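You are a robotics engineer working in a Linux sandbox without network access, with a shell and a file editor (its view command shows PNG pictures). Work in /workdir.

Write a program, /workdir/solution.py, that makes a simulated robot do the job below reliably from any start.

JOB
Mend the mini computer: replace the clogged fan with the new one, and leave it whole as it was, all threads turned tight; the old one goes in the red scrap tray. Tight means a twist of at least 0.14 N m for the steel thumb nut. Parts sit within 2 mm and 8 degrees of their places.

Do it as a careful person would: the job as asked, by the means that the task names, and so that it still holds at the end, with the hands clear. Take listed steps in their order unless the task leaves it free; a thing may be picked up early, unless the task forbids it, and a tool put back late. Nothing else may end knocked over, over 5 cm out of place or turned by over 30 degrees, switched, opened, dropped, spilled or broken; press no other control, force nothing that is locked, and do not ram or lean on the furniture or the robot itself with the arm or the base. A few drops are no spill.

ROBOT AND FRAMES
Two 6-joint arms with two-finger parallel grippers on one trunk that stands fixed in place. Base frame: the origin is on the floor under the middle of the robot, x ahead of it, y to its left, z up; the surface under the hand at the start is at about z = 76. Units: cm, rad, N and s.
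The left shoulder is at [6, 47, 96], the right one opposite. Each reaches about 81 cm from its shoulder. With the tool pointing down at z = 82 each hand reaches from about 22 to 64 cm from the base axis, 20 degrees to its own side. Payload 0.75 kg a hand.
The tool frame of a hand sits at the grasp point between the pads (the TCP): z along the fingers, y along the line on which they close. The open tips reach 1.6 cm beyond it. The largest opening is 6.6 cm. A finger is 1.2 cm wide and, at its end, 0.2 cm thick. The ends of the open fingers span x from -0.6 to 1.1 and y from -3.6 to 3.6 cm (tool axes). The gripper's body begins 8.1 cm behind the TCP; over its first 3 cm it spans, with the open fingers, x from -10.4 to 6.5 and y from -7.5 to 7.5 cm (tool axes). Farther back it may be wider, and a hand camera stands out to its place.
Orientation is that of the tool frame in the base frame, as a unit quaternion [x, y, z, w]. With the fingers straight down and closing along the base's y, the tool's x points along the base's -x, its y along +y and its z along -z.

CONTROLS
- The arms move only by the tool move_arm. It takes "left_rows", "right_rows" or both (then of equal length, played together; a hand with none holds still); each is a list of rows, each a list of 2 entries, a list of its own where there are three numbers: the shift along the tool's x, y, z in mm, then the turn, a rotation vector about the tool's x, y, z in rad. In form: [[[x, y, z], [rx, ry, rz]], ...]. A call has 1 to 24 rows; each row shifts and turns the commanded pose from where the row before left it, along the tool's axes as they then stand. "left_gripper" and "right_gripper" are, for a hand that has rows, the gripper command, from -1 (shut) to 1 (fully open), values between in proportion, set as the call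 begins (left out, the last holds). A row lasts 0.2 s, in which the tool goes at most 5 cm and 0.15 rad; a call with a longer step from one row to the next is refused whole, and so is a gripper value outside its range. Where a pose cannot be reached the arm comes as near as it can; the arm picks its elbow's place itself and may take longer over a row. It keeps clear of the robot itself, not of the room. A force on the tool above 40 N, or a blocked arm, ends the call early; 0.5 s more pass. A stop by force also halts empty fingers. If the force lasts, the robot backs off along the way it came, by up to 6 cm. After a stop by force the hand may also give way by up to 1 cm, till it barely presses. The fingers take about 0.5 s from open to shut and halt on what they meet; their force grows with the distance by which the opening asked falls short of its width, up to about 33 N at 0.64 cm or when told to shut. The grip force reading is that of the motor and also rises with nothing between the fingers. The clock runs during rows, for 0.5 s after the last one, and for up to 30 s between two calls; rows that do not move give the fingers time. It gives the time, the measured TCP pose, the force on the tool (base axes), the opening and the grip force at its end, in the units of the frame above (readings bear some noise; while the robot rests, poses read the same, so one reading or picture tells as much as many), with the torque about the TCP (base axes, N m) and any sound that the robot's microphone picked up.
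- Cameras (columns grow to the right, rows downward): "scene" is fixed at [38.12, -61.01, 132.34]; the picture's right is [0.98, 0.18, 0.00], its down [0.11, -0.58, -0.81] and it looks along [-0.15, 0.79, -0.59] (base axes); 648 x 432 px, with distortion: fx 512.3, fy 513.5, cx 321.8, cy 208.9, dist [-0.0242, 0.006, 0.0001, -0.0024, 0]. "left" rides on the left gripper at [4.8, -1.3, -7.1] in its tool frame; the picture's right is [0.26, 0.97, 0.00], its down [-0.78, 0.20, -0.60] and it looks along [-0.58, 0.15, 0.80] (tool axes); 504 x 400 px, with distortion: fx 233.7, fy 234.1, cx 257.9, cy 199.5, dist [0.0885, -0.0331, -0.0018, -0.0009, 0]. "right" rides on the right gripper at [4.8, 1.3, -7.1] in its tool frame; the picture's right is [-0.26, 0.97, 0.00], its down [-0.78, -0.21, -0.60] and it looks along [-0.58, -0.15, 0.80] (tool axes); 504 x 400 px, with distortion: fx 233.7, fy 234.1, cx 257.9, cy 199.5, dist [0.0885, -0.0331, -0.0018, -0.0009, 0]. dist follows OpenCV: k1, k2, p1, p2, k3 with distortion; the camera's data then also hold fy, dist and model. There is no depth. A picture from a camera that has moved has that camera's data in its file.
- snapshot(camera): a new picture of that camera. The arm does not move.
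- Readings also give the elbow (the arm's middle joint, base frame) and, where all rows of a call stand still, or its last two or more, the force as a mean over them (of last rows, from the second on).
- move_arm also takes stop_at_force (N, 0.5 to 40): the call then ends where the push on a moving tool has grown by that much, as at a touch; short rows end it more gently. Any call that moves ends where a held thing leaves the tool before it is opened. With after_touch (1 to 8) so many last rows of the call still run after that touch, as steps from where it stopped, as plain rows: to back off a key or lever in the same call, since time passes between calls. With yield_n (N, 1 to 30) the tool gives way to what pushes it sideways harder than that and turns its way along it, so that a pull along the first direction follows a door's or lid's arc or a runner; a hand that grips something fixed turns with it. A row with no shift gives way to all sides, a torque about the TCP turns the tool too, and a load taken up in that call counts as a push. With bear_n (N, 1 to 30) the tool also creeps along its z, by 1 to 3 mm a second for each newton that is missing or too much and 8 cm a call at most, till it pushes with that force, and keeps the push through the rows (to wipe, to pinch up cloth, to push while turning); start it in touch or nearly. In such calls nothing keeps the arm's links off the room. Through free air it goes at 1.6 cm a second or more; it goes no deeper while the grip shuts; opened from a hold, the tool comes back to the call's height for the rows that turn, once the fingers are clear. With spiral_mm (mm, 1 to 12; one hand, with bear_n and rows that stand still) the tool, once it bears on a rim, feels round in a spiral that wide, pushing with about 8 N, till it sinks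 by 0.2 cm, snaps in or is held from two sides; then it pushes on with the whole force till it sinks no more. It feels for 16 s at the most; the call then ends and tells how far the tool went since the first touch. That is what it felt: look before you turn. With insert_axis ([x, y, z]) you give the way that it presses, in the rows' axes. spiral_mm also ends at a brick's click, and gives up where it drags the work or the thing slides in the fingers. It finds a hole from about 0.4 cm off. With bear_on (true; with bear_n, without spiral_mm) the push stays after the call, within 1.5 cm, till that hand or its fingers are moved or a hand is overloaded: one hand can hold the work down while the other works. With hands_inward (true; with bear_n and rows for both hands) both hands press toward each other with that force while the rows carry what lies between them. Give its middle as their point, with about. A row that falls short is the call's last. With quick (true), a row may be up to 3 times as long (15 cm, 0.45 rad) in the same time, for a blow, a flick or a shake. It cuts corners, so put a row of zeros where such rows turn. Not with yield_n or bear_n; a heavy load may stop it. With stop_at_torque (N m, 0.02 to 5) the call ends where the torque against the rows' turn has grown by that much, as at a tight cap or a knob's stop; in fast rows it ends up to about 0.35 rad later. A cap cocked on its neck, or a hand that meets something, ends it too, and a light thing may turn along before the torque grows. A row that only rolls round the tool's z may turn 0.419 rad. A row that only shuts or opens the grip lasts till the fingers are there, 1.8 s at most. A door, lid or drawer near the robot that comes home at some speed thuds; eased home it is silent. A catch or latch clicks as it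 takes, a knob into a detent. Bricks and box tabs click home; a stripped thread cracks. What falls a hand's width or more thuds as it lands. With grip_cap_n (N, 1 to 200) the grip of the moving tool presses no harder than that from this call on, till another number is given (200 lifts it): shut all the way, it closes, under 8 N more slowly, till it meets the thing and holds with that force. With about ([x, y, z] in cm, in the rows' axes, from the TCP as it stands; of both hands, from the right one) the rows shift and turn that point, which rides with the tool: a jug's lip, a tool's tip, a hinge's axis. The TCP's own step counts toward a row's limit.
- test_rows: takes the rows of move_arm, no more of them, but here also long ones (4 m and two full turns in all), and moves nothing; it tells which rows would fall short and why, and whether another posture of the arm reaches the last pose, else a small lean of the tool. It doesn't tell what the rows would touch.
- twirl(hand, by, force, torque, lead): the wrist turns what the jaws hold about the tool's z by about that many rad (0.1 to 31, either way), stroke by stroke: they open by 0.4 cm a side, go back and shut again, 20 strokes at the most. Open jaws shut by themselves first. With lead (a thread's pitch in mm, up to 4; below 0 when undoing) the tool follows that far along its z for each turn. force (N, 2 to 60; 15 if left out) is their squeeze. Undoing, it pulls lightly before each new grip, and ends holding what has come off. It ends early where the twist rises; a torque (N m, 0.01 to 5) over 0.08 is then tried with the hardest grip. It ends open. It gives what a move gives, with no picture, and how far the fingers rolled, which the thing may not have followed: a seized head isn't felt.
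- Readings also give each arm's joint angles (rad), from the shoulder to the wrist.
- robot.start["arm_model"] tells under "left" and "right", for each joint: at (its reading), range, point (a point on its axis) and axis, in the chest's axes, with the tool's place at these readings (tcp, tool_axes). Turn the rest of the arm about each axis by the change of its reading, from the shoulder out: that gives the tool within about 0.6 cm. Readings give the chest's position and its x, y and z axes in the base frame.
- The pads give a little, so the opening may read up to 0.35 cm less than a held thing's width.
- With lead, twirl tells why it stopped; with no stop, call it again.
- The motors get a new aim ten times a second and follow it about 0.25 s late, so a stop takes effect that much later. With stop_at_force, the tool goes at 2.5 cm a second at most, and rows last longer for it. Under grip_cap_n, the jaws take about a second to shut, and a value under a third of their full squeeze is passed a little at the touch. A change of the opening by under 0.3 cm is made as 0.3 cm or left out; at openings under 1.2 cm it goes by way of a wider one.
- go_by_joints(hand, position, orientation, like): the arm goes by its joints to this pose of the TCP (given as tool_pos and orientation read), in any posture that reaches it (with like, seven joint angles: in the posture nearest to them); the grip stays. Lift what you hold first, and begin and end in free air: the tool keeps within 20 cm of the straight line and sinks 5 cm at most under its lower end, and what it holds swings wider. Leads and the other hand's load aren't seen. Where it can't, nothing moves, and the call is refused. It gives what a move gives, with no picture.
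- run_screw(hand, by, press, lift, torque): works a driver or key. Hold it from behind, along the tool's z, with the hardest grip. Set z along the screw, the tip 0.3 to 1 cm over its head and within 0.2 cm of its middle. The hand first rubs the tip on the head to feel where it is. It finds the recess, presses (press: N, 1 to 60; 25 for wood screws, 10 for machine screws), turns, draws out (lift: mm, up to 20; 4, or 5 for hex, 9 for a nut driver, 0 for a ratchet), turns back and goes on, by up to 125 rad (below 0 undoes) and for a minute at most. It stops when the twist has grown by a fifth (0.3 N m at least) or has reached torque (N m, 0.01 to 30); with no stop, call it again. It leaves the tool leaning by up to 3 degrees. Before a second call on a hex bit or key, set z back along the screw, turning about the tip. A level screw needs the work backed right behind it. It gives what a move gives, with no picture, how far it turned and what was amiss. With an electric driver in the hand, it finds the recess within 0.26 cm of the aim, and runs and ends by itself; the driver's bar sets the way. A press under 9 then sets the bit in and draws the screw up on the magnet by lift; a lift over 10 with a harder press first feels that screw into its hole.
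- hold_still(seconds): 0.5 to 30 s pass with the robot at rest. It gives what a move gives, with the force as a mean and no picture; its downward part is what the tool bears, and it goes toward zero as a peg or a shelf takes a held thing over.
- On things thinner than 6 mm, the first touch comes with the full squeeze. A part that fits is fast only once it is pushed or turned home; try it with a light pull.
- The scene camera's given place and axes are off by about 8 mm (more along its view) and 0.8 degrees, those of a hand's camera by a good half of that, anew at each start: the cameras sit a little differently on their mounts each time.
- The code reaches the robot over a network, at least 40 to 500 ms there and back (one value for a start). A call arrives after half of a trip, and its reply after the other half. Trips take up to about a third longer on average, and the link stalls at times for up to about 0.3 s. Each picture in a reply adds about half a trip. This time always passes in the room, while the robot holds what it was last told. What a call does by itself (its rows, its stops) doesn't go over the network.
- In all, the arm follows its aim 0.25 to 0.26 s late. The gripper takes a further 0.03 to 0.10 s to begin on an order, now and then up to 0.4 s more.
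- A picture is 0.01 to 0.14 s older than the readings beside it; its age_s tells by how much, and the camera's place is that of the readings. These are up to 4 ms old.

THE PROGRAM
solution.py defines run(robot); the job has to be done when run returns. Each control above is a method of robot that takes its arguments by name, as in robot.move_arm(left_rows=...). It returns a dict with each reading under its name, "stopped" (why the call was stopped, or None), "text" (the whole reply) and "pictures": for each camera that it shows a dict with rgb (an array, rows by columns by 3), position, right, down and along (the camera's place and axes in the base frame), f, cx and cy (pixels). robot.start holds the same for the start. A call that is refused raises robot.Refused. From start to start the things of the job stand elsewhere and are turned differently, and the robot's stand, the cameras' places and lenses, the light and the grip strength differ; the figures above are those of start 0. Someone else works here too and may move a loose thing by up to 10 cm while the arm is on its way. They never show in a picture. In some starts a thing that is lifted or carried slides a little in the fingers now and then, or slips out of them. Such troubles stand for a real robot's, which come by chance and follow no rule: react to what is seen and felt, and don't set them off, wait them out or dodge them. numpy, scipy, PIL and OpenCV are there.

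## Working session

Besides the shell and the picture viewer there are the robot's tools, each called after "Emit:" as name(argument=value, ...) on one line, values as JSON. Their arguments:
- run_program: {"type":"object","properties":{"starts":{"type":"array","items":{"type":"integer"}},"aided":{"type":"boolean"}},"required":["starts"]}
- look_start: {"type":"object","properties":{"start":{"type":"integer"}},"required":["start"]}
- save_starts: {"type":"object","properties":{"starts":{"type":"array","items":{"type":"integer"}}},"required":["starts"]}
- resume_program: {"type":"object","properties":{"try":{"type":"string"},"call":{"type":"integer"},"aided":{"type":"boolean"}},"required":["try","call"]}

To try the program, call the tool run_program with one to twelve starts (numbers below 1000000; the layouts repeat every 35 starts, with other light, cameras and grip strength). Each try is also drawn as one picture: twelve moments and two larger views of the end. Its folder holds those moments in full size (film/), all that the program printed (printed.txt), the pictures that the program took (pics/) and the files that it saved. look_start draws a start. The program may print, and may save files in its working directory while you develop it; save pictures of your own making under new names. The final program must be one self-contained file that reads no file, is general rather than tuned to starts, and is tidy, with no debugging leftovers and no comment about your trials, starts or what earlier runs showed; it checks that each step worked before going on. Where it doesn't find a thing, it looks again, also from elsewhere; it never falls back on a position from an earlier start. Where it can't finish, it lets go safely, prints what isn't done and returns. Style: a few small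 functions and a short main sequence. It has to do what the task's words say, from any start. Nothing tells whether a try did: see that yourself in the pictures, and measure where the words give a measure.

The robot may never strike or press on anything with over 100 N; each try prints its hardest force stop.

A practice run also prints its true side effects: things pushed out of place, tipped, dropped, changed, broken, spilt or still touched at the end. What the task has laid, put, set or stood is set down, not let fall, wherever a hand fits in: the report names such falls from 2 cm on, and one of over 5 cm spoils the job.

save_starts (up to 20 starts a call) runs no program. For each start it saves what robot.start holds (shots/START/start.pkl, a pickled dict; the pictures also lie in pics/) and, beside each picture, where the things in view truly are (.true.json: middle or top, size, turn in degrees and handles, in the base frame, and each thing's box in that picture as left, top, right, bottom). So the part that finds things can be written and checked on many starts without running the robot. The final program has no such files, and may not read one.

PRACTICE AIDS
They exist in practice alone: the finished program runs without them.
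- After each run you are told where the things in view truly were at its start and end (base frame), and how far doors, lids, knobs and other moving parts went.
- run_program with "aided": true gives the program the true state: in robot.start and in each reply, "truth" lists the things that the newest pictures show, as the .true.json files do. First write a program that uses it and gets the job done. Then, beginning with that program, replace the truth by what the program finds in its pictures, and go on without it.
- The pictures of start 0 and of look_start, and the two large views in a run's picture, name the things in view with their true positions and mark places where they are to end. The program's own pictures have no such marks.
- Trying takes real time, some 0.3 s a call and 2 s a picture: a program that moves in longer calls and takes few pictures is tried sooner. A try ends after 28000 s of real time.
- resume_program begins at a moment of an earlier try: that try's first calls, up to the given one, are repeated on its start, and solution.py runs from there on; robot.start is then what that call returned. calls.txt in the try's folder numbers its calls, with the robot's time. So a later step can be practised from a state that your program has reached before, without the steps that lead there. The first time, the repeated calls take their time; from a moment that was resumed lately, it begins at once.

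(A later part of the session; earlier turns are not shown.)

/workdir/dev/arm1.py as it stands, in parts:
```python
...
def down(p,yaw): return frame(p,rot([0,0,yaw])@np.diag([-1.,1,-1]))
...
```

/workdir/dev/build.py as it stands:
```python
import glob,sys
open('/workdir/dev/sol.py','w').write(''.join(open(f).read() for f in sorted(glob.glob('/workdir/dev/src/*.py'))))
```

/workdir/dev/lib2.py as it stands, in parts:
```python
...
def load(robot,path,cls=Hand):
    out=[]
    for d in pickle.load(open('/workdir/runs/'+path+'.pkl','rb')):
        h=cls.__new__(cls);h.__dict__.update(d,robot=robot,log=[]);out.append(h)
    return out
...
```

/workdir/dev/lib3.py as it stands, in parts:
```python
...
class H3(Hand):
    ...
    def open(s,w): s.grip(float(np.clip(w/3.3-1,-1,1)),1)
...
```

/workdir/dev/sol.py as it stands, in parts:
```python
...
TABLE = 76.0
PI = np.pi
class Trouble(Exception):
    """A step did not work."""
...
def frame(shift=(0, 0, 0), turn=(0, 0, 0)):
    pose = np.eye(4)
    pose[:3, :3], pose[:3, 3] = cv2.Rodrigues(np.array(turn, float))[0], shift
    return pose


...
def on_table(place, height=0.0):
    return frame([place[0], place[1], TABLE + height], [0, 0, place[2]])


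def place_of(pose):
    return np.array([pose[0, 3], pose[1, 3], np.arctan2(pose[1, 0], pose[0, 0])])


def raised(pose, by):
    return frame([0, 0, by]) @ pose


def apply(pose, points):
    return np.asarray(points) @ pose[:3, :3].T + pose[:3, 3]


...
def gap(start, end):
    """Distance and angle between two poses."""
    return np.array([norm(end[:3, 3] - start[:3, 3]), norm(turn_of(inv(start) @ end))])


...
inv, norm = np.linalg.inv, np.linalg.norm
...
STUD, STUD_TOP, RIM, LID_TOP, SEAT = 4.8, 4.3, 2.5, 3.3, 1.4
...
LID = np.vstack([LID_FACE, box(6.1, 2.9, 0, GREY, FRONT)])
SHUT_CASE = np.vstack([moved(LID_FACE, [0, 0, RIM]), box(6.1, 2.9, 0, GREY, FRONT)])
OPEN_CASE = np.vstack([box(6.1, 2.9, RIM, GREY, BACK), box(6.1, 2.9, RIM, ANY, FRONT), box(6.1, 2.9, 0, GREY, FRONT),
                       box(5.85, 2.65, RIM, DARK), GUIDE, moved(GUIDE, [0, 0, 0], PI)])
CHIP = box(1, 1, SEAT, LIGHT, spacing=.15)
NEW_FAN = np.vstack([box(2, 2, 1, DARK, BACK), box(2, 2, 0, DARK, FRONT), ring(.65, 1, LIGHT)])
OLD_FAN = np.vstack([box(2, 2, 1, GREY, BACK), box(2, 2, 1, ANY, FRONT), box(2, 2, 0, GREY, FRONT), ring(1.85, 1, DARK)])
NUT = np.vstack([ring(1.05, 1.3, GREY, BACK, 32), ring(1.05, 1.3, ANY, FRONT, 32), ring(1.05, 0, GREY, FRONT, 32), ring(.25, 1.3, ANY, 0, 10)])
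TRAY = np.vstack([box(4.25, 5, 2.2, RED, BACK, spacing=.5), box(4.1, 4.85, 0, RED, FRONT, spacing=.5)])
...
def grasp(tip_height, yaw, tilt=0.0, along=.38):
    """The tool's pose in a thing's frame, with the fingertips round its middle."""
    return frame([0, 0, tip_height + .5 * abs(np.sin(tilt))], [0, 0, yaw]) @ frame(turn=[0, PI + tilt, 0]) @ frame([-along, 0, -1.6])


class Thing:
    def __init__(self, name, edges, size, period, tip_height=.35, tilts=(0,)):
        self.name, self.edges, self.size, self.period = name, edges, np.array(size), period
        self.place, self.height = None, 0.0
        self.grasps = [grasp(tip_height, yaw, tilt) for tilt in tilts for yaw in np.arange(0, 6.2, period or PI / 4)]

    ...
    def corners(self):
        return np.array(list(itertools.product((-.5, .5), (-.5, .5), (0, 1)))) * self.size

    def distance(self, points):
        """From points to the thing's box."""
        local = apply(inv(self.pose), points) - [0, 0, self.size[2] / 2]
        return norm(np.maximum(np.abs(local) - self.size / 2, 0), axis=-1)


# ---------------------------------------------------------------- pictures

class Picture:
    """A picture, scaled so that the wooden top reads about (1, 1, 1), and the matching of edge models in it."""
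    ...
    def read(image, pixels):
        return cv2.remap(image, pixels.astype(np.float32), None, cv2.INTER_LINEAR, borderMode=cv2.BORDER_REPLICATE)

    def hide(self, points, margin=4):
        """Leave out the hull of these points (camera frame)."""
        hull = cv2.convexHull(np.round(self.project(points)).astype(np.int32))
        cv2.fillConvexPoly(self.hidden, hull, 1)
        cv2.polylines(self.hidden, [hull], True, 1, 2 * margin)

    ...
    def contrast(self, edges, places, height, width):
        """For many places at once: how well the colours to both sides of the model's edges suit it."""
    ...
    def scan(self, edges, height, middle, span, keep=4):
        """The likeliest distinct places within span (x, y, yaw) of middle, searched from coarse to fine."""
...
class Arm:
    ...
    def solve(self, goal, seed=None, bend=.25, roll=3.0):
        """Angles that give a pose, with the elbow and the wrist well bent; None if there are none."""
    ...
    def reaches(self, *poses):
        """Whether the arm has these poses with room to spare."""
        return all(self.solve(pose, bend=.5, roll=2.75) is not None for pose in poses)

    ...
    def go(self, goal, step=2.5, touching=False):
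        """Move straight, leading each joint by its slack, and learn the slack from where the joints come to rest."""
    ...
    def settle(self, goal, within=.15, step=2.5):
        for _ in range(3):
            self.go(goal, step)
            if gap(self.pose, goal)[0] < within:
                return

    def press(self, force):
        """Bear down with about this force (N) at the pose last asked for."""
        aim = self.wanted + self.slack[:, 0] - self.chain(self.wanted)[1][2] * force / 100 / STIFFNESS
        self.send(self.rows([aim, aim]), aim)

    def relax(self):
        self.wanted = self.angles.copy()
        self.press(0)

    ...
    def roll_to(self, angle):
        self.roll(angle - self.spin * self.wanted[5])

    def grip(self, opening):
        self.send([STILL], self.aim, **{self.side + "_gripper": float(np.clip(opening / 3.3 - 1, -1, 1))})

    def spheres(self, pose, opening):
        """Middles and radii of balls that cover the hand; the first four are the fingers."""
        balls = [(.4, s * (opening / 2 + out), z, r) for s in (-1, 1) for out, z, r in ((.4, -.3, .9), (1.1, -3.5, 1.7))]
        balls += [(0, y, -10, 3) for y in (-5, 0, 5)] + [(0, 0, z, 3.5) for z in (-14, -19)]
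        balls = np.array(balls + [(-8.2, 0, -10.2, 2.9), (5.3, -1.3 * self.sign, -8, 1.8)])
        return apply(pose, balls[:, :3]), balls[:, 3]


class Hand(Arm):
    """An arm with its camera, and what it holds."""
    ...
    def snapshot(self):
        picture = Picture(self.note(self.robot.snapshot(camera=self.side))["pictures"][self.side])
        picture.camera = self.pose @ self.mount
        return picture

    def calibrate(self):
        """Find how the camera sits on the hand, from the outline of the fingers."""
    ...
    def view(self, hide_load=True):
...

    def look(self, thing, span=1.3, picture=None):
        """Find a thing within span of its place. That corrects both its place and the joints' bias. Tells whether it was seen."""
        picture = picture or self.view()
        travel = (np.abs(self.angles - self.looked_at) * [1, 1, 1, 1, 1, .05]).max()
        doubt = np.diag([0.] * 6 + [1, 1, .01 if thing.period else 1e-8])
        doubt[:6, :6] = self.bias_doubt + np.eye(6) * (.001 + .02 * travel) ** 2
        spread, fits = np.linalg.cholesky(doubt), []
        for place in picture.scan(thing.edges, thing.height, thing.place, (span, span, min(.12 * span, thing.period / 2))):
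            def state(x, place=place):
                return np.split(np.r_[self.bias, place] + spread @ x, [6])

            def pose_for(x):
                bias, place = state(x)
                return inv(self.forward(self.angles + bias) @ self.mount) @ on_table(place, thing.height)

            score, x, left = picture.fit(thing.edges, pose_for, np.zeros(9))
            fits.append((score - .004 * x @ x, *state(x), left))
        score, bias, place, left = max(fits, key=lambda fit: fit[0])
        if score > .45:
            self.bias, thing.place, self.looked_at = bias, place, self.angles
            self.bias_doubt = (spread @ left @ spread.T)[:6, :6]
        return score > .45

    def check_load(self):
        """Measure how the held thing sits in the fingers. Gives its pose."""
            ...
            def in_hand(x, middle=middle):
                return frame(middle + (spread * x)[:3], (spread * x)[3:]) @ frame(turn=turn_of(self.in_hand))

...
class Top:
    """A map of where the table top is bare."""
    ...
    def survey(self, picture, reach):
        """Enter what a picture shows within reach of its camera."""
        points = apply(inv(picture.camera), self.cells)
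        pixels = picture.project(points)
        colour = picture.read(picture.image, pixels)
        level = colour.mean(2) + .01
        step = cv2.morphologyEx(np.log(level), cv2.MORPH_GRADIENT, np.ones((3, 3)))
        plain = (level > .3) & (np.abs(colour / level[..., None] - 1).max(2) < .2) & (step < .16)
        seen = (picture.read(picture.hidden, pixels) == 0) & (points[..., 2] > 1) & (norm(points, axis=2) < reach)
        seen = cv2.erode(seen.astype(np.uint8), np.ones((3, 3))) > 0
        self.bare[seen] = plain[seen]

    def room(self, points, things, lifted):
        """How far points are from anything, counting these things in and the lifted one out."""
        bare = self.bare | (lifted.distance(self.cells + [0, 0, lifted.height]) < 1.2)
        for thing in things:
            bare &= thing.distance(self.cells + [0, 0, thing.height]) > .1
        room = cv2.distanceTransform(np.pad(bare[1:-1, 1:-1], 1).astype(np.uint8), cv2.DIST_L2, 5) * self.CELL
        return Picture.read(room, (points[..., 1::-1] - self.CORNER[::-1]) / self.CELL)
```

View /workdir/dev/o.png

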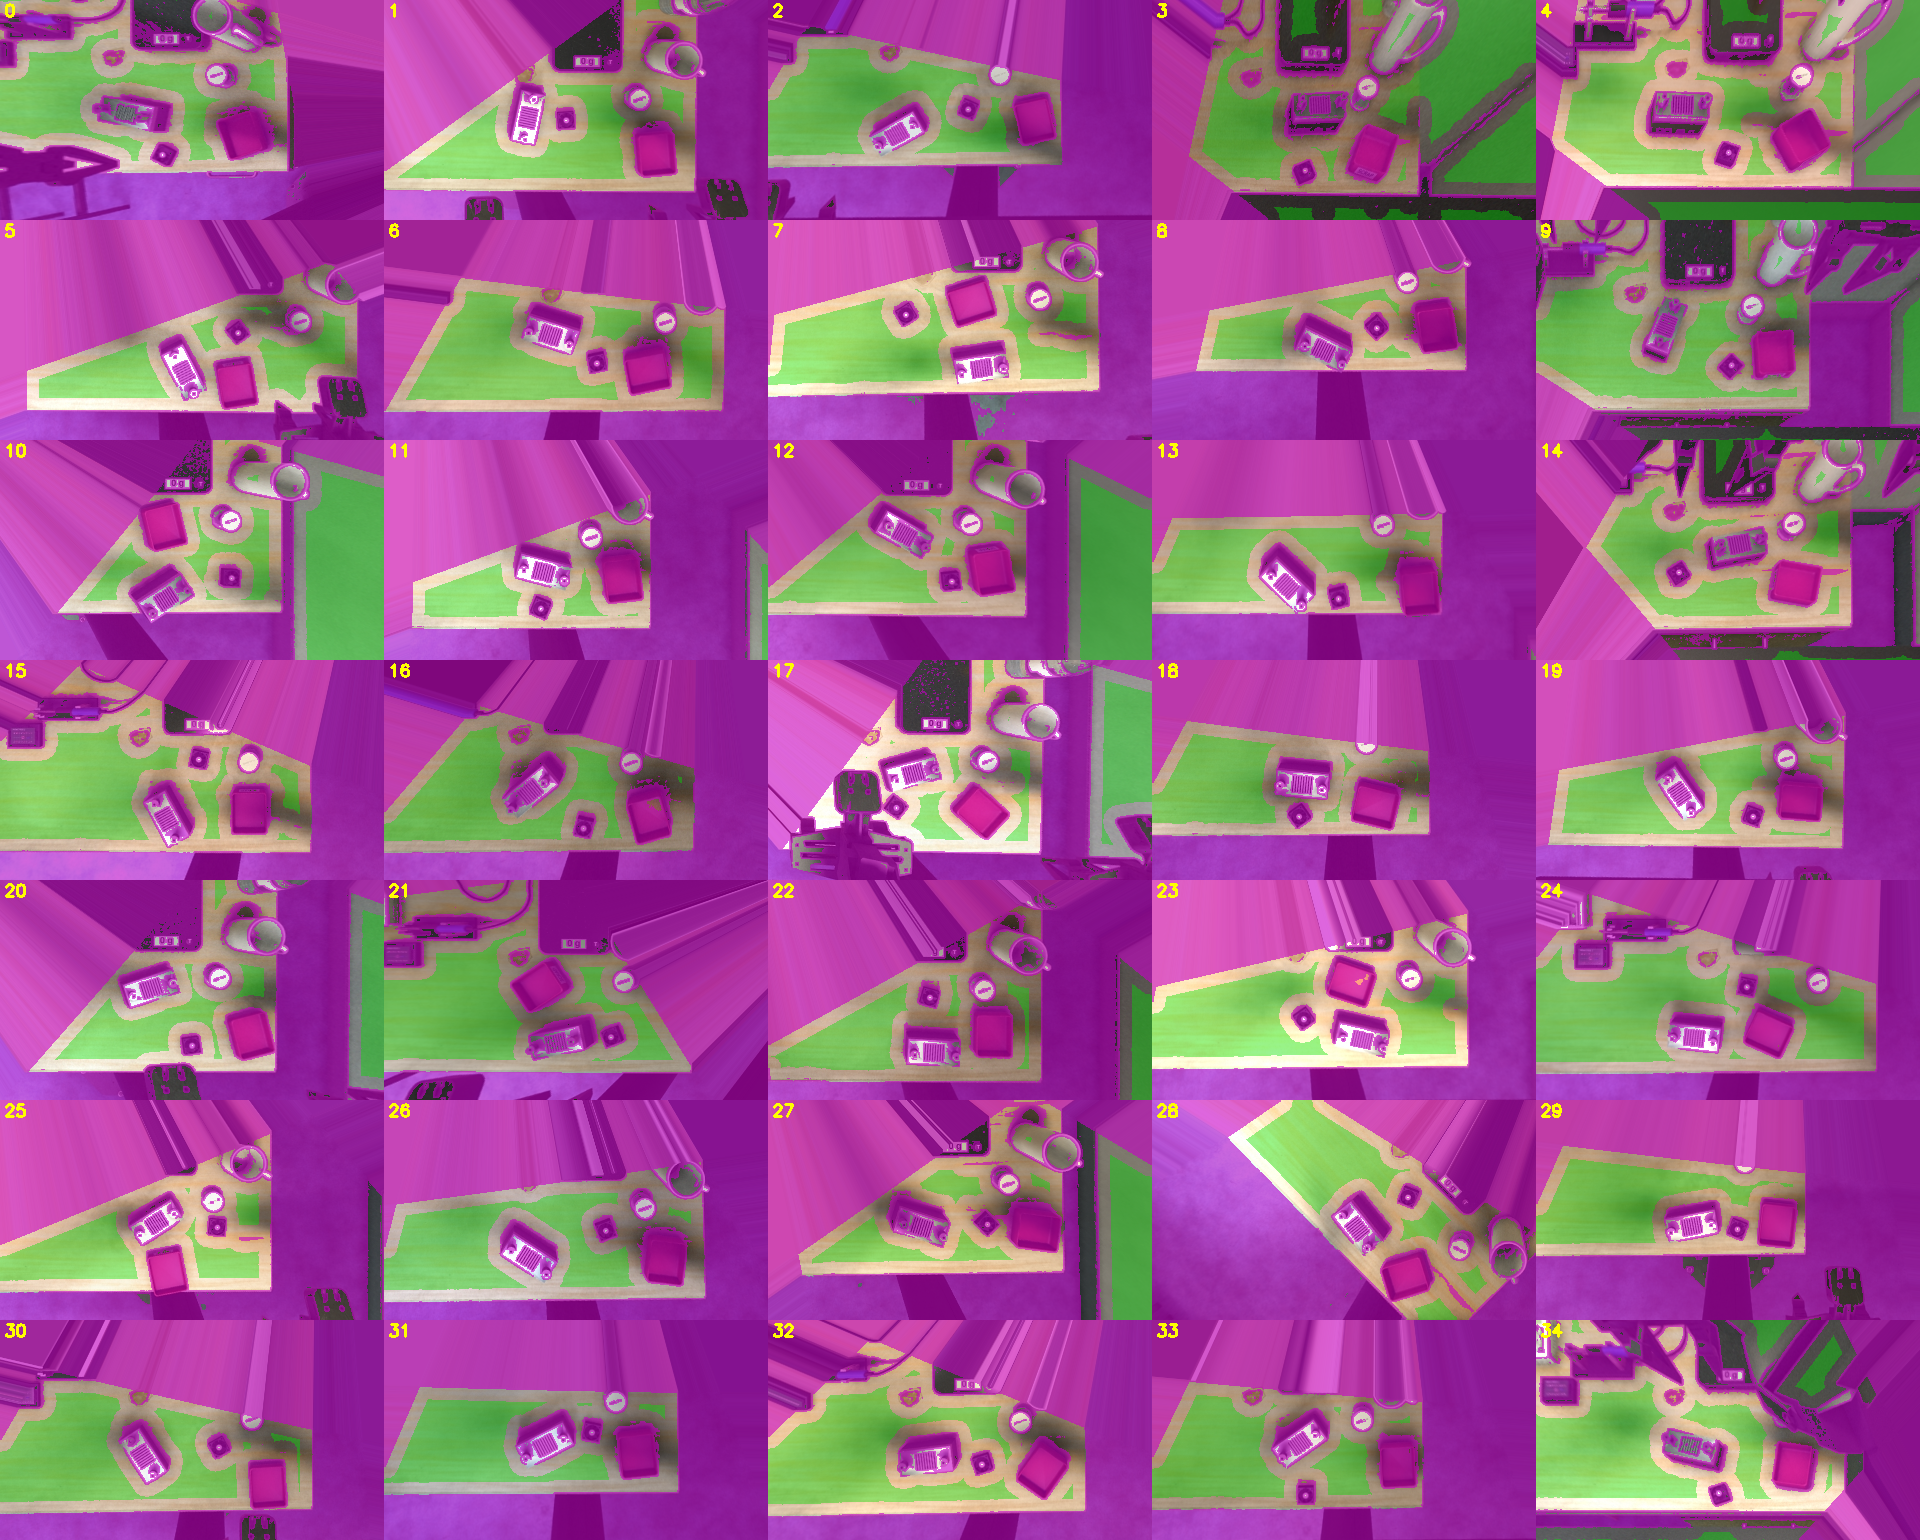

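```bash
cd /workdir/dev/src; python - <<'E'
s=open('f_table.py').read()
s=s.replace("plain = (level > .3) & (np.abs(colour / level[..., None] - 1).max(2) < .2) & (step < .16)","plain = (level > .3) & (colour[..., 2] < 1.12 * level) & (colour[..., 0] < 1.2 * level) & (step < .16)")
open('f_table.py','w').write(s)
s=open('e_hand.py').read()
a=s.index("    def look(");b=s.index("        travel = (")
s=s[:a]+'''    def look(self, thing, span=0, others=()):
        """Find a thing at its place or within span of it. That corrects its place and the joints' bias. Tells whether it was seen."""
        picture = self.view()
        guesses = picture.scan(thing.edges, thing.height, thing.place, (1.3, 1.3, min(.2, thing.period)), 3)
        if span:
            for other in others:
                picture.hide(apply(inv(picture.camera) @ other.pose, other.corners() * [.8, .8, 1]), 1)
            guesses += picture.scan(thing.edges, thing.height, thing.place, (span, span, thing.period / 2))
'''+s[b:]
s=s.replace("for place in picture.scan(thing.edges, thing.height, thing.place, (span, span, min(.12 * span, thing.period / 2))):","for place in guesses:")
s=s.replace("fits.append((score - .004 * x @ x, *state(x), left))","fits.append((score - .004 * x @ x - .03 * (norm(place - thing.place) > 3), *state(x), left))")
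s=s.rstrip()+'''

    def left_behind(self, case, rise):
        """Whether the case has stayed on the table while the hand rose from it."""
        picture, spread = self.view(), np.array([.3, .3, .2, .04, .04, .04])
        scores = [picture.fit(case.edges, lambda x: inv(picture.camera) @ pose @ frame(*np.split(spread * x, 2)), np.zeros(6))
                  for pose in (case.pose, raised(case.pose, rise))]
        return scores[0][0] - .004 * scores[0][1] @ scores[0][1] > scores[1][0] - .004 * scores[1][1] @ scores[1][1]


'''
open('e_hand.py','w').write(s)
E
cat > g_bench.py <<'E'
# ---------------------------------------------------------------- finding and moving things

class Bench:
    """The hands, the things and the ways to find, take and put them. A part that is on the case or in a hand has no place."""

    def __init__(self, robot):
        self.robot, self.top = robot, Top()
        self.hands = [Hand(robot, side) for side in ("left", "right")]
        tilts = (0, .25, -.25, .5, -.5)
        self.case = Thing("case", SHUT_CASE, (12.2, 5.8, 4.6), PI, 1.2, tilts)
        self.lid = Thing("lid", LID, (12.2, 5.8, .8), PI, .3)
        self.nuts = [Thing("nut", NUT, (2.1, 2.1, 1.3), 0, along=.15) for _ in range(2)]
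        self.old_fan = Thing("old fan", OLD_FAN, (4, 4, 1), PI / 2, tilts=tilts)
        self.new_fan = Thing("new fan", NEW_FAN, (4, 4, 1), PI / 2, tilts=tilts)
        self.tray = Thing("tray", TRAY, (8.5, 10, 2.2), PI)
        self.worker, self.home = self.hands[0], None

    def others(self, *but):
        things = [self.case, self.lid, *self.nuts, self.old_fan, self.new_fan, self.tray]
        return [thing for thing in things if thing.place is not None and thing not in but]

    def other_hand(self, hand):
        return self.hands[hand is self.hands[0]]

    def nearest_hand(self, thing):
        return min(self.hands, key=lambda hand: norm(thing.place[:2] - hand.shoulder))

    def travel(self, hand, goal):
        """Go to a pose: straight if it is all but above or below, else up, across and down."""
        start = hand.pose
        if norm((goal - start)[:2, 3]) > .8 or gap(start, goal)[1] > .2:
            lowest = [[0, 0, 1.6]] if hand.load is None else apply(hand.in_hand, hand.load.corners())
            way = np.linspace(start[:3, 3], goal[:3, 3], 20) * [1, 1, 0] + [0, 0, TABLE]
            near_case = self.case.place is not None and self.case.distance(way).min() < 8
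            floor = TABLE + (1 if hand.load is self.case else 6 if near_case else 3.5)
            for pose, other in ((start, start), (goal, goal)):
                rise = floor - apply(pose, lowest)[:, 2].min()
                if rise > .2:
                    hand.settle(raised(pose, rise), .4)
        hand.go(goal, 2.5 if gap(hand.pose, goal)[0] > 5 else .7)

    def rest(self, hand):
        goal = on_table((25, 33 * hand.sign, 0), 18) @ grasp(0, 0)
        if gap(hand.pose, goal)[0] > 4:
            self.travel(hand, goal)

    def use(self, hand):
        self.rest(self.other_hand(hand))
        return hand

    def overlook(self, hand, place, height):
        """Take the hand to three views of a place, one after another."""
        way = place[:2] - hand.shoulder
        middle = hand.shoulder + way * min(1, 51 / norm(way))
        for turn in (0, 2.1, -2.1):
            yaw = np.arctan2(way[1], way[0]) + turn
            self.travel(hand, on_table((*middle, yaw), height) @ grasp(0, 0) @ frame([3, 0, 0]))
            yield

    def spot(self, thing, picture):
        """Search the whole top for a thing in a picture of the scene camera."""
        spread = np.array([1, 1, 1.5, .02, .02, .1])
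        for other in self.others(thing):
            picture.hide(apply(inv(picture.camera) @ other.pose, other.corners() * [.7, .7, 1]), 1)
        middle = np.array([43, 0, 0 if thing.place is None else thing.place[2]])
        score, place = max(((picture.fit(thing.edges, lambda x: inv(picture.camera) @ on_table(place) @ frame(*np.split(spread * x, 2)),
                                         np.zeros(6), 3)[0] + picture.contrast(thing.edges, place[None], 0, .2)[0], place)
                            for place in picture.scan(thing.edges, 0, middle, (24, 40, thing.period / 2))), key=lambda fit: fit[0])
        if score > .8:
            thing.place, thing.height = place, 0.0
        return score > .8

    def scene(self):
        for hand in self.hands:
            self.rest(hand)
        return Picture(self.robot.snapshot(camera="scene")["pictures"]["scene"])

    def find(self, hand, thing):
        """See a thing from where the hand is, else from higher up and other sides, else with the scene camera."""
        if hand.look(thing, 12, self.others(thing)):
            return
        for _ in self.overlook(hand, thing.place, 14):
            if hand.look(thing, 16, self.others(thing)):
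                return
        self.spot(thing, self.scene())
        raise Trouble(f"the {thing.name} is not where it was")

    def align(self, hand, thing, pose, within=.12):
        """Bring the tool to a pose given in a thing's frame, looking at the thing after each move."""
        for _ in range(5):
            self.travel(hand, thing.pose @ pose)
            if not hand.look(thing):
                raise Trouble(f"the {thing.name} is out of sight")
            miss = (thing.pose @ pose - hand.pose)[:3, 3]
            if norm(miss * [1, 1, .5]) < within:
                return

    def approach(self, hand, thing, pose, above):
        """Come over a thing, find it and stop a little above a pose given in its frame."""
        self.travel(hand, raised(thing.pose @ pose, above + 4))
        self.find(hand, thing)
        self.align(hand, thing, raised(pose, above), .2)

    def clearance(self, hand, pose, opening, *but):
        """The least gap between the hand and the things, or what may lie low on the table."""
        middles, radii = hand.spheres(pose, opening)
        return min([(middles[4:, 2] - radii[4:]).min() - TABLE - 2.4] + [(thing.distance(middles) - radii).min() for thing in self.others(*but)])

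    def effort(self, hand, pose, thing, *but):
        """How awkward it is to hold a thing at a pose: tilted, cramped, or with the hand's bulk toward the back of the desk."""
        clearance = self.clearance(hand, pose, thing.size[1] + 1, thing, *but)
        if clearance < .3 or not hand.reaches(pose, raised(pose, 6)):
            return np.inf
        return 6 * norm(pose[:2, 2]) + 4 * max(0, 1.5 - clearance) - pose[0, 0]

    def free_places(self, thing):
        """All places where a thing and the fingers round it have room."""
        places = np.array(list(itertools.product(range(28, 56), range(-36, 37), np.arange(12) * PI / 6)), float)
        return places[self.room(thing, places) > 0]

    def room(self, thing, places):
        ends = (thing.size[0] - thing.size[1]) / 2 * np.c_[np.cos(places[:, 2]), np.sin(places[:, 2])]
        room = self.top.room(np.array([places[:, :2] + k * ends for k in (-1, 0, 1)]), self.others(thing), thing).min(0)
        return room - thing.size[1] / 2 - 2

    def best_place(self, hand, thing, hold, places, costs, height=0.0):
        """The least cost, and its place, among the places that a hand reaches with a given hold on a thing."""
        wrist = apply(hold, [0, 0, -20])
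        cos, sin = np.cos(places[:, 2]), np.sin(places[:, 2])
        radii = norm(places[:, :2] + np.c_[cos * wrist[0] - sin * wrist[1], sin * wrist[0] + cos * wrist[1]] - hand.shoulder, axis=1)
        best = np.inf, None
        for i in [i for i in np.argsort(costs) if 30 < radii[i] < 57.5][:60]:
            if costs[i] - 1 < best[0]:
                effort = self.effort(hand, on_table(places[i], height) @ hold, thing, *[self.tray] * (height > 0))
                best = min(best, (costs[i] + effort, places[i]), key=lambda option: option[0])
        return best

    def choose(self, thing, cost):
        """The hand and the grasp for taking a thing; cost(hand, grasp) tells what comes of each."""
        options = [(effort + cost(hand, hold), hand, hold) for hand in self.hands for hold in thing.grasps
                   for effort in [self.effort(hand, thing.pose @ hold, thing)] if effort < np.inf]
        total, hand, hold = min(options, key=lambda option: option[0], default=(np.inf, None, None))
        return (hand, hold) if total < np.inf else (None, None)

    def close_on(self, hand, thing, pose):
        """Shut the fingers on a thing that is at a pose."""
        hand.grip(0)
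        if abs(hand.opening - thing.size[1] + .12) > .35:
            raise Trouble(f"the fingers missed the {thing.name}")
        hand.in_hand = inv(hand.pose) @ pose
        hand.in_hand[1, 3] = 0
        hand.load, thing.place = thing, None

    def take(self, hand, thing, hold):
        self.use(hand).grip(thing.size[1] + 1.5)
        self.approach(hand, thing, hold, thing.size[2] + .6 - apply(hold, [0, 0, 1.6])[2])
        self.align(hand, thing, hold, .17)
        self.close_on(hand, thing, thing.pose)

    def release(self, hand, rise):
        thing, hand.load = hand.load, None
        hand.relax()
        hand.grip(thing.size[1] + .8)
        hand.settle(raised(hand.pose, rise), .5, 1)

    def set_down(self, hand, place, height=0.0):
        thing = hand.load
        hand.check_load()
        self.travel(hand, on_table(place, height + .6) @ inv(hand.in_hand))
        hand.go(on_table(place, height - .25) @ inv(hand.in_hand), .3, touching=True)
        thing.place, thing.height = place_of(hand.pose @ hand.in_hand), height
        self.release(hand, thing.size[2] + 2.5)
        if not hand.look(thing):
            raise Trouble(f"the {thing.name} is not where it was put")

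    def park(self, hand, cost):
        """Set the held thing down at the free place that costs least, after a look that it is still free."""
        thing = hand.load
        for _ in range(4):
            places = self.free_places(thing)
            _, place = self.best_place(hand, thing, inv(hand.in_hand), places, cost(places) - np.minimum(self.room(thing, places), 2) * 2)
            if place is None:
                break
            self.travel(hand, on_table(place, 3.6) @ inv(hand.in_hand))
            self.top.survey(hand.view(), 24)
            if self.room(thing, place[None])[0] > -.6:
                return self.set_down(hand, place)
        raise Trouble(f"there is no room for the {thing.name}")

    def put_aside(self, hand):
        self.park(hand, lambda places: norm(places[:, :2] - self.case.place[:2], axis=1) + .6 * norm(places[:, :2] - hand.shoulder, axis=1))

    def pass_on(self, thing, receiver):
        """Move a thing nearer to a hand's shoulder, with the hand that holds it or else the one best fit for it."""
        origin = self.case.place if thing.place is None else thing.place

        def cost(places):
            return 3 * np.maximum(norm(places[:, :2] - receiver.shoulder, axis=1) - 54, 0) + .3 * norm(places[:, :2] - origin[:2], axis=1)

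        hand = next((hand for hand in self.hands if hand.load is thing), None)
        if hand is None:
            places = self.free_places(thing)
            hand, hold = self.choose(thing, lambda hand, hold: self.best_place(hand, thing, hold, places, cost(places))[0])
            if hand is None:
                raise Trouble(f"the {thing.name} is out of reach")
            self.take(hand, thing, hold)
        self.park(hand, cost)


E
python - <<'E'
s=open('b_models.py').read()
s=s.replace("tip_height=.35, tilts=(0,)):","tip_height=.35, tilts=(0,), along=.38):").replace("grasp(tip_height, yaw, tilt) for","grasp(tip_height, yaw, tilt, along) for")
open('b_models.py','w').write(s)
s=open('f_table.py').read()
s=s.replace("bare = self.bare | (lifted.distance(self.cells + [0, 0, lifted.height]) < 1.2)","bare = self.bare | (lifted.place is not None and lifted.distance(self.cells + [0, 0, lifted.height]) < 1.2)")
open('f_table.py','w').write(s)
s=open('g_bench.py').read()
s=s.replace("for pose, other in ((start, start), (goal, goal)):","for pose in (start, goal):")
s=s.replace("""        hand.in_hand[1, 3] = 0
""","""        hand.in_hand[1, 3] = 0
        if thing.place is not None:
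            self.top.clear(thing)
""")
open('g_bench.py','w').write(s)
s=open('f_table.py').read()
s=s.replace('''    def room(self''','''    def clear(self, thing):
        self.bare |= thing.distance(self.cells + [0, 0, thing.height]) < 1.2

    def room(self''')
open('f_table.py','w').write(s)
E
cat > h_job.py <<'E'
# ---------------------------------------------------------------- the job

THREAD_TURN, THREAD_DEPTH = 39, .5
STROKE = 2.8
TIGHT = .14


def look_round(bench):
    """Find the things and the free parts of the top, and get to know both hands."""
    picture = bench.scene()
    bench.top.survey(picture, 200)
    for thing in (bench.tray, bench.case, bench.new_fan):
        if not bench.spot(thing, picture):
            raise Trouble(f"the {thing.name} is not to be seen")
    for hand in sorted(bench.hands, key=lambda hand: hand is bench.nearest_hand(bench.case)):
        thing = bench.case if hand is bench.nearest_hand(bench.case) else min(
            (bench.case, bench.tray), key=lambda thing: norm(thing.place[:2] - hand.shoulder))
        for _ in bench.overlook(bench.use(hand), thing.place, 11):
            if not hand.calibrated:
                hand.calibrate()
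            hand.grip(6.6)
            if hand.calibrated and hand.look(thing, 12, bench.others(thing)):
                bench.top.survey(hand.view(), 30)
        if not hand.calibrated:
            raise Trouble(f"the {hand.side} camera does not see its fingers")
    bench.home = bench.case.place


def slide_case(bench, places, costs):
    case = bench.case
    hand, hold = bench.choose(case, lambda hand, hold: bench.best_place(hand, case, hold, places, costs)[0])
    if hand is None:
        raise Trouble("the case is out of reach")
    place = bench.best_place(hand, case, hold, places, costs)[1]
    bench.take(hand, case, hold)
    bench.set_down(hand, place)


def bring_case_near(bench):
    """Choose the working hand, and move the case if that hand does not reach both nuts from straight above."""
    case, options = bench.case, []
    shifts = np.array(list(itertools.product(range(-16, 17), range(-16, 17), np.arange(-6, 7) * .15)))
    places, moves = case.place + shifts, norm(shifts * [1, 1, 8], axis=1)
    studs = [places[:, :2] + end * STUD * np.c_[np.cos(places[:, 2]), np.sin(places[:, 2])] for end in (1, -1)]
    roomy, parking = bench.room(case, places) > -.7, bench.free_places(bench.lid)
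    for hand in bench.hands:
        reach = norm(studs - hand.shoulder, axis=2).max(0)
        help_reach = norm(studs - bench.other_hand(hand).shoulder, axis=2).min(0)
        fit = np.where(moves == 0, (reach < 58.2) & (help_reach < 75), (reach < 56) & (help_reach < 72) & roomy)
        cramped = (norm(parking[:, :2] - hand.shoulder, axis=1) < 55).sum() < 400
        options.append((np.where(fit, moves + 50 * cramped, np.inf), hand))
    costs, bench.worker = min(options, key=lambda option: option[0].min())
    if not np.isfinite(costs[moves == 0][0]):
        slide_case(bench, places[np.isfinite(costs)], costs[np.isfinite(costs)])


def over_stud(bench, end, height, along=.15):
    """The tool's pose, in the case's frame, round a nut that is this high above the lid, with the lid in the camera's view."""
    hand = bench.worker
    for turn in (.4, 0, .8, -.4, 1.2):
        pose = frame([end * STUD, 0, LID_TOP + height]) @ grasp(.35, (end < 0) * PI + hand.sign * turn, along=along)
        if hand.solve(bench.case.pose @ pose, roll=2.7) is not None:
            return pose
    raise Trouble("a nut is out of reach")


def regrip(bench, pose, angle):
    """Let go of the nut, centre the hand on it anew and take it again with the wrist at an angle."""
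    hand = bench.worker
    hand.press(0)
    hand.grip(3.3)
    hand.roll(hand.roll_for(bench.case.pose @ pose))
    bench.align(hand, bench.case, pose, .17)
    if angle is not None:
        hand.roll_to(angle)
    hand.grip(0)
    if not 1.7 < hand.opening < 2.3:
        raise Trouble("the fingers missed the nut")


def take_off_nut(bench, nut, end):
    hand, case = bench.use(bench.worker), bench.case
    if nut.place is not None:
        return
    hand.grip(3.6)
    bench.approach(hand, case, over_stud(bench, end, 0), 1.7)
    bench.align(hand, case, over_stud(bench, end, 0), .17)
    for stroke in range(12):
        regrip(bench, over_stud(bench, end, THREAD_DEPTH * min(1, stroke / 7)), -STROKE)
        hand.press(6)
        hand.roll(2 * STROKE)
        if stroke >= 7:
            regrip(bench, over_stud(bench, end, THREAD_DEPTH), None)
            if lift_from_case(bench, nut, frame([end * STUD, 0, LID_TOP + THREAD_DEPTH]), 1.2):
                return bench.put_aside(hand)
    raise Trouble("a nut does not come off")


def lift_from_case(bench, part, seat, rise):
    """Lift the gripped part off the case; if the case comes along, set it down again."""
    hand, low = bench.worker, bench.worker.pose
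    bench.close_on(hand, part, bench.case.pose @ seat)
    hand.settle(raised(low, rise), .3, .3)
    if hand.left_behind(bench.case, hand.pose[2, 3] - low[2, 3]):
        return True
    hand.go(low, .3, touching=True)
    hand.load = None
    return False


def take_off_lid(bench):
    hand, case, lid = bench.use(bench.worker), bench.case, bench.lid
    if lid.place is not None:
        return
    pose = min((raised(hold, RIM) for hold in lid.grasps), key=lambda pose: bench.effort(hand, case.pose @ pose, case))
    hand.grip(6.6)
    bench.approach(hand, case, pose, 1.3)
    bench.align(hand, case, pose, .17)
    bench.close_on(hand, lid, raised(case.pose, RIM))
    case.edges = OPEN_CASE
    hand.settle(raised(hand.pose, 3.5), .3, .4)
    bench.put_aside(hand)


def plan_pull(bench):
    """Poses in the case's frame for the hand that pulls the fan and for the one that holds the rim down, well apart."""
    case, worker, helper, options = bench.case, bench.worker, bench.other_hand(bench.worker), []
    pulls = [pull for yaw in (PI / 2, -PI / 2) for pull in [grasp(SEAT + .35, yaw)] if worker.solve(case.pose @ pull) is not None]
    for pull, end, heading, tilt, roll in itertools.product(pulls, (1, -1), np.arange(-5, 6) * .3, (.6, .75, .9), np.arange(-3, 4) * .5):
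        push = frame([5.7 * end, 0, RIM], [0, 0, heading + PI * (end > 0)]) @ frame(turn=[0, PI - tilt, 0]) @ frame([0, 0, -1.6], [0, 0, roll])
        middles, radii = helper.spheres(push, 0)
        apart = min((norm(middles[:, None] - others, axis=2) - radii[:, None] - sizes).min(axis=1)[4:].min()
                    for others, sizes in (worker.spheres(raised(pull, rise), 5) for rise in (0, 3, 6)))
        options.append((min(apart, 4) + .5 * min((middles[4:, 2] - radii[4:]).min(), 4) - .3 * abs(roll), pull, push))
    for _, pull, push in sorted(options, key=lambda option: -option[0]):
        if helper.reaches(case.pose @ push, raised(case.pose @ push, 5)) and bench.clearance(helper, case.pose @ push, 0, case) > .2:
            return pull, push
    raise Trouble("the hands cannot both get at the case")


def pull_old_fan(bench):
    """The fan is a push fit, so one hand holds the case down while the other pulls."""
    case, worker, helper = bench.case, bench.worker, bench.other_hand(bench.worker)
    if bench.old_fan.place is not None:
        return
    pull, push = plan_pull(bench)
    bench.use(helper).grip(0)
    bench.approach(helper, case, push, 2.2)
    helper.go(raised(case.pose @ push, -.2), .4, touching=True)
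    helper.relax()
    helper.press(8)
    worker.grip(5)
    bench.approach(worker, case, pull, 3)
    bench.align(worker, case, raised(pull, 1.2), .15)
    bench.align(worker, case, pull, .2)
    free = lift_from_case(bench, bench.old_fan, frame([0, 0, SEAT]), 1.5)
    helper.relax()
    helper.go(raised(helper.pose, 1.2), .4)
    helper.go(helper.pose @ frame([0, 0, -9]))
    bench.rest(helper)
    if not free:
        raise Trouble("the old fan does not come out")
    case.edges = np.vstack([OPEN_CASE, CHIP])


def scrap_old_fan(bench):
    fan, tray = bench.old_fan, bench.tray

    def into_tray(hand, hold):
        places = tray.place + np.outer(np.arange(24), [0, 0, PI / 12])
        return bench.best_place(hand, fan, hold, places, np.zeros(24), .4)

    for _ in range(5):
        if fan.place is not None and tray.distance(fan.pose[:3, 3]) == 0:
            return
        hand = next((hand for hand in bench.hands if hand.load), None)
        if hand is None:
            hand, hold = bench.choose(fan, lambda hand, hold: into_tray(hand, hold)[0])
            if hand:
                bench.take(hand, fan, hold)
        place = hand and into_tray(hand, inv(hand.in_hand))[1]
        if place is None:
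            bench.pass_on(fan, bench.nearest_hand(tray))
            continue
        pose = frame([0, 0, .4], [0, 0, place[2] - tray.place[2]])
        bench.approach(hand, tray, pose @ inv(hand.in_hand), 3)
        bench.set_down(hand, place_of(tray.pose @ pose), .4)
    raise Trouble("the old fan does not get to the tray")


def take_upright(bench, thing, fits=lambda hold: True):
    """Take a thing from straight above with the working hand, passing it nearer first if need be."""
    for _ in range(4):
        hand, hold = bench.choose(thing, lambda hand, hold: 0 if hand is bench.worker and hold[2, 2] < -.999 and fits(hold) else np.inf)
        if hand:
            return bench.take(hand, thing, hold)
        bench.pass_on(thing, bench.worker)
    raise Trouble(f"the {thing.name} does not get within reach")


def fit_new_fan(bench):
    hand, case, fan = bench.worker, bench.case, bench.new_fan
    take_upright(bench, fan)
    seats = [frame([0, 0, SEAT], [0, 0, quarter * PI / 2]) for quarter in range(4)]
    seat = min((seat for seat in seats if abs((seat @ inv(hand.in_hand))[0, 1]) > .7),
               key=lambda seat: abs(hand.roll_for(case.pose @ seat @ inv(hand.in_hand)) + hand.spin * hand.angles[5]))
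    bench.approach(hand, case, seat @ inv(hand.in_hand), 3.3)
    for _ in range(3):
        hand.check_load()
        bench.align(hand, case, raised(seat, 1.4) @ inv(hand.in_hand), .15)
        bench.align(hand, case, raised(seat, .7) @ inv(hand.in_hand), .1)
        hand.go(case.pose @ seat @ inv(hand.in_hand), .25, touching=True)
        hand.heard = ""
        for force in (12, 17, 20, 23, 26, 26):
            hand.press(force)
            if "snap" in hand.heard:
                case.edges = OPEN_CASE
                return bench.release(hand, 4.5)
        hand.press(0)
    raise Trouble("the new fan does not snap in")


def search_pattern(spacing):
    """Offsets in rings round a point."""
    return [np.zeros(2)] + [ring * spacing * np.array([np.cos(a), np.sin(a)]) for ring in (1, 2) for a in np.arange(6 * ring) * PI * 5 / (3 * ring)]


def put_on_lid(bench):
    """The held lid hides the case, so the case is seen from beside it; then the lid tries for the studs, a little apart each time."""
    hand, case, lid = bench.worker, bench.case, bench.lid
    seat = frame([0, 0, RIM])
    take_upright(bench, lid, lambda hold: hand.solve(case.pose @ seat @ hold, roll=2.9) is not None)
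    hand.check_load()
    beside = seat @ inv(hand.in_hand) @ frame([0, -6 * hand.sign, 0])
    bench.travel(hand, case.pose @ raised(beside, 4))
    bench.find(hand, case)
    bench.align(hand, case, raised(beside, 3.3), .4)
    hand.check_load()
    bench.travel(hand, case.pose @ raised(seat, 3.3) @ inv(hand.in_hand))
    for offset in search_pattern(.14):
        hand.settle(case.pose @ frame([*offset, STUD_TOP + .4]) @ inv(hand.in_hand), .07, .4)
        for depth in (.35, .7, 1.1):
            hand.go(case.pose @ frame([*offset, STUD_TOP - depth]) @ inv(hand.in_hand), .25, touching=True)
            ends = apply(hand.check_load(), [[STUD, 0, 0], [-STUD, 0, 0]])[:, 2] - TABLE
            if ends.max() > STUD_TOP - depth + .35:
                break
        else:
            hand.go(raised(hand.pose, RIM - .2 - ends.mean()), .3, touching=True)
            case.edges = SHUT_CASE
            bench.release(hand, 4)
            return
        hand.relax()
        hand.go(raised(hand.pose, STUD_TOP + .4 - ends.min()), .3)
    raise Trouble("the lid does not go over the studs")


def put_on_nut(bench, nut, end):
    hand, case = bench.worker, bench.case
    take_upright(bench, nut)
    hand.check_load()

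    def holding(offset, height):
        pose = frame([*offset, 0]) @ over_stud(bench, end, height - LID_TOP, 0)
        return pose @ frame([0, 0, 1.95] - hand.in_hand[:3, 3])

    bench.approach(hand, case, holding((0, 0), STUD_TOP), 1.5)
    for offset in search_pattern(.15):
        hand.check_load()
        bench.align(hand, case, holding(offset, STUD_TOP + .35), .08)
        hand.go(case.pose @ holding(offset, STUD_TOP - .55), .25, touching=True)
        hand.look(case)
        if hand.check_load()[2, 3] < TABLE + STUD_TOP - .3:
            hand.load = None
            hand.relax()
            return
        hand.relax()
        hand.go(raised(hand.pose, .5), .3)
    raise Trouble("a nut does not go on its stud")


def tighten_nut(bench, end):
    """Run the nut down in quick strokes, then turn it in small steps, bearing on the case, till the twist is enough."""
    hand = bench.worker
    for stroke in range(6):
        regrip(bench, over_stud(bench, end, THREAD_DEPTH * (1 - stroke / 7)), STROKE)
        hand.press(8)
        if hand.roll(-2 * STROKE, stop_at_torque=.12):
            break
    for _ in range(5):
        regrip(bench, over_stud(bench, end, 0, .2), STROKE)
        hand.press(13)
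        twists = []
        while hand.spin * hand.wanted[5] > -STROKE:
            hand.roll(-.12 if twists and twists[-1] > .05 else -.25)
            twists.append(-hand.twist - .08)
            if twists[-1] > 1.5 * TIGHT or (max(twists) > .09 and max(twists[-3:]) < max(twists[:-3], default=0) + .01):
                break
        if max(twists) > 1.2 * TIGHT:
            hand.press(0)
            hand.grip(3.6)
            hand.settle(raised(hand.pose, 4), .5, 1)
            return
    raise Trouble("a nut does not get tight")


def put_case_back(bench):
    if norm((bench.case.place - bench.home) * [1, 1, 8]) > 2.5:
        slide_case(bench, bench.home[None], np.zeros(1))


def recover(bench):
    """After trouble: set down what is still held, note what has slipped away, and lift the hands clear."""
    for hand in bench.hands:
        thing = hand.load
        if thing and abs(hand.opening - thing.size[1]) > .6:
            thing.place, thing.height, hand.load = place_of(hand.pose @ hand.in_hand), 0.0, None
        if hand.load:
            bench.put_aside(hand)
        else:
            hand.relax()
            hand.grip(hand.opening + 1)
            hand.go(raised(hand.pose, max(0, TABLE + 8 - hand.pose[2, 3])), 1)


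def attempt(bench, step, *arguments):
    for tries_left in (3, 2, 1, 0):
        try:
            return step(bench, *arguments)
        except (Trouble, bench.robot.Refused) as trouble:
            print(f"{step.__name__}: {trouble}")
            recover(bench)
            if not tries_left:
                raise


def run(robot):
    bench = Bench(robot)
    first, second = bench.nuts
    steps = [(look_round,), (bring_case_near,), (take_off_nut, first, 1), (take_off_nut, second, -1), (take_off_lid,),
             (pull_old_fan,), (scrap_old_fan,), (fit_new_fan,), (put_on_lid,),
             (put_on_nut, first, 1), (tighten_nut, 1), (put_on_nut, second, -1), (tighten_nut, -1), (put_case_back,)]
    for done, step in enumerate(steps):
        try:
            attempt(bench, *step)
        except (Trouble, robot.Refused):
            print("Not done:", ", ".join(step[0].__name__.replace("_", " ") for step in steps[done:]))
            break
    for hand in bench.hands:
        bench.rest(hand)
E
python - <<'E'
s=open('d_arm.py').read()
s=s.replace('''    def grip(self''','''    def roll_for(self, goal):
        """The roll that gives the tool a pose's heading."""
        angles = self.solve(goal)
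        return np.inf if angles is None else self.spin * (angles[5] - self.bias[5] - self.wanted[5])

    def grip(self''')
open('d_arm.py','w').write(s)
E
cd ..; python build.py; wc -l sol.py; python -c "import sol"
```

```text
1123 sol.py
```

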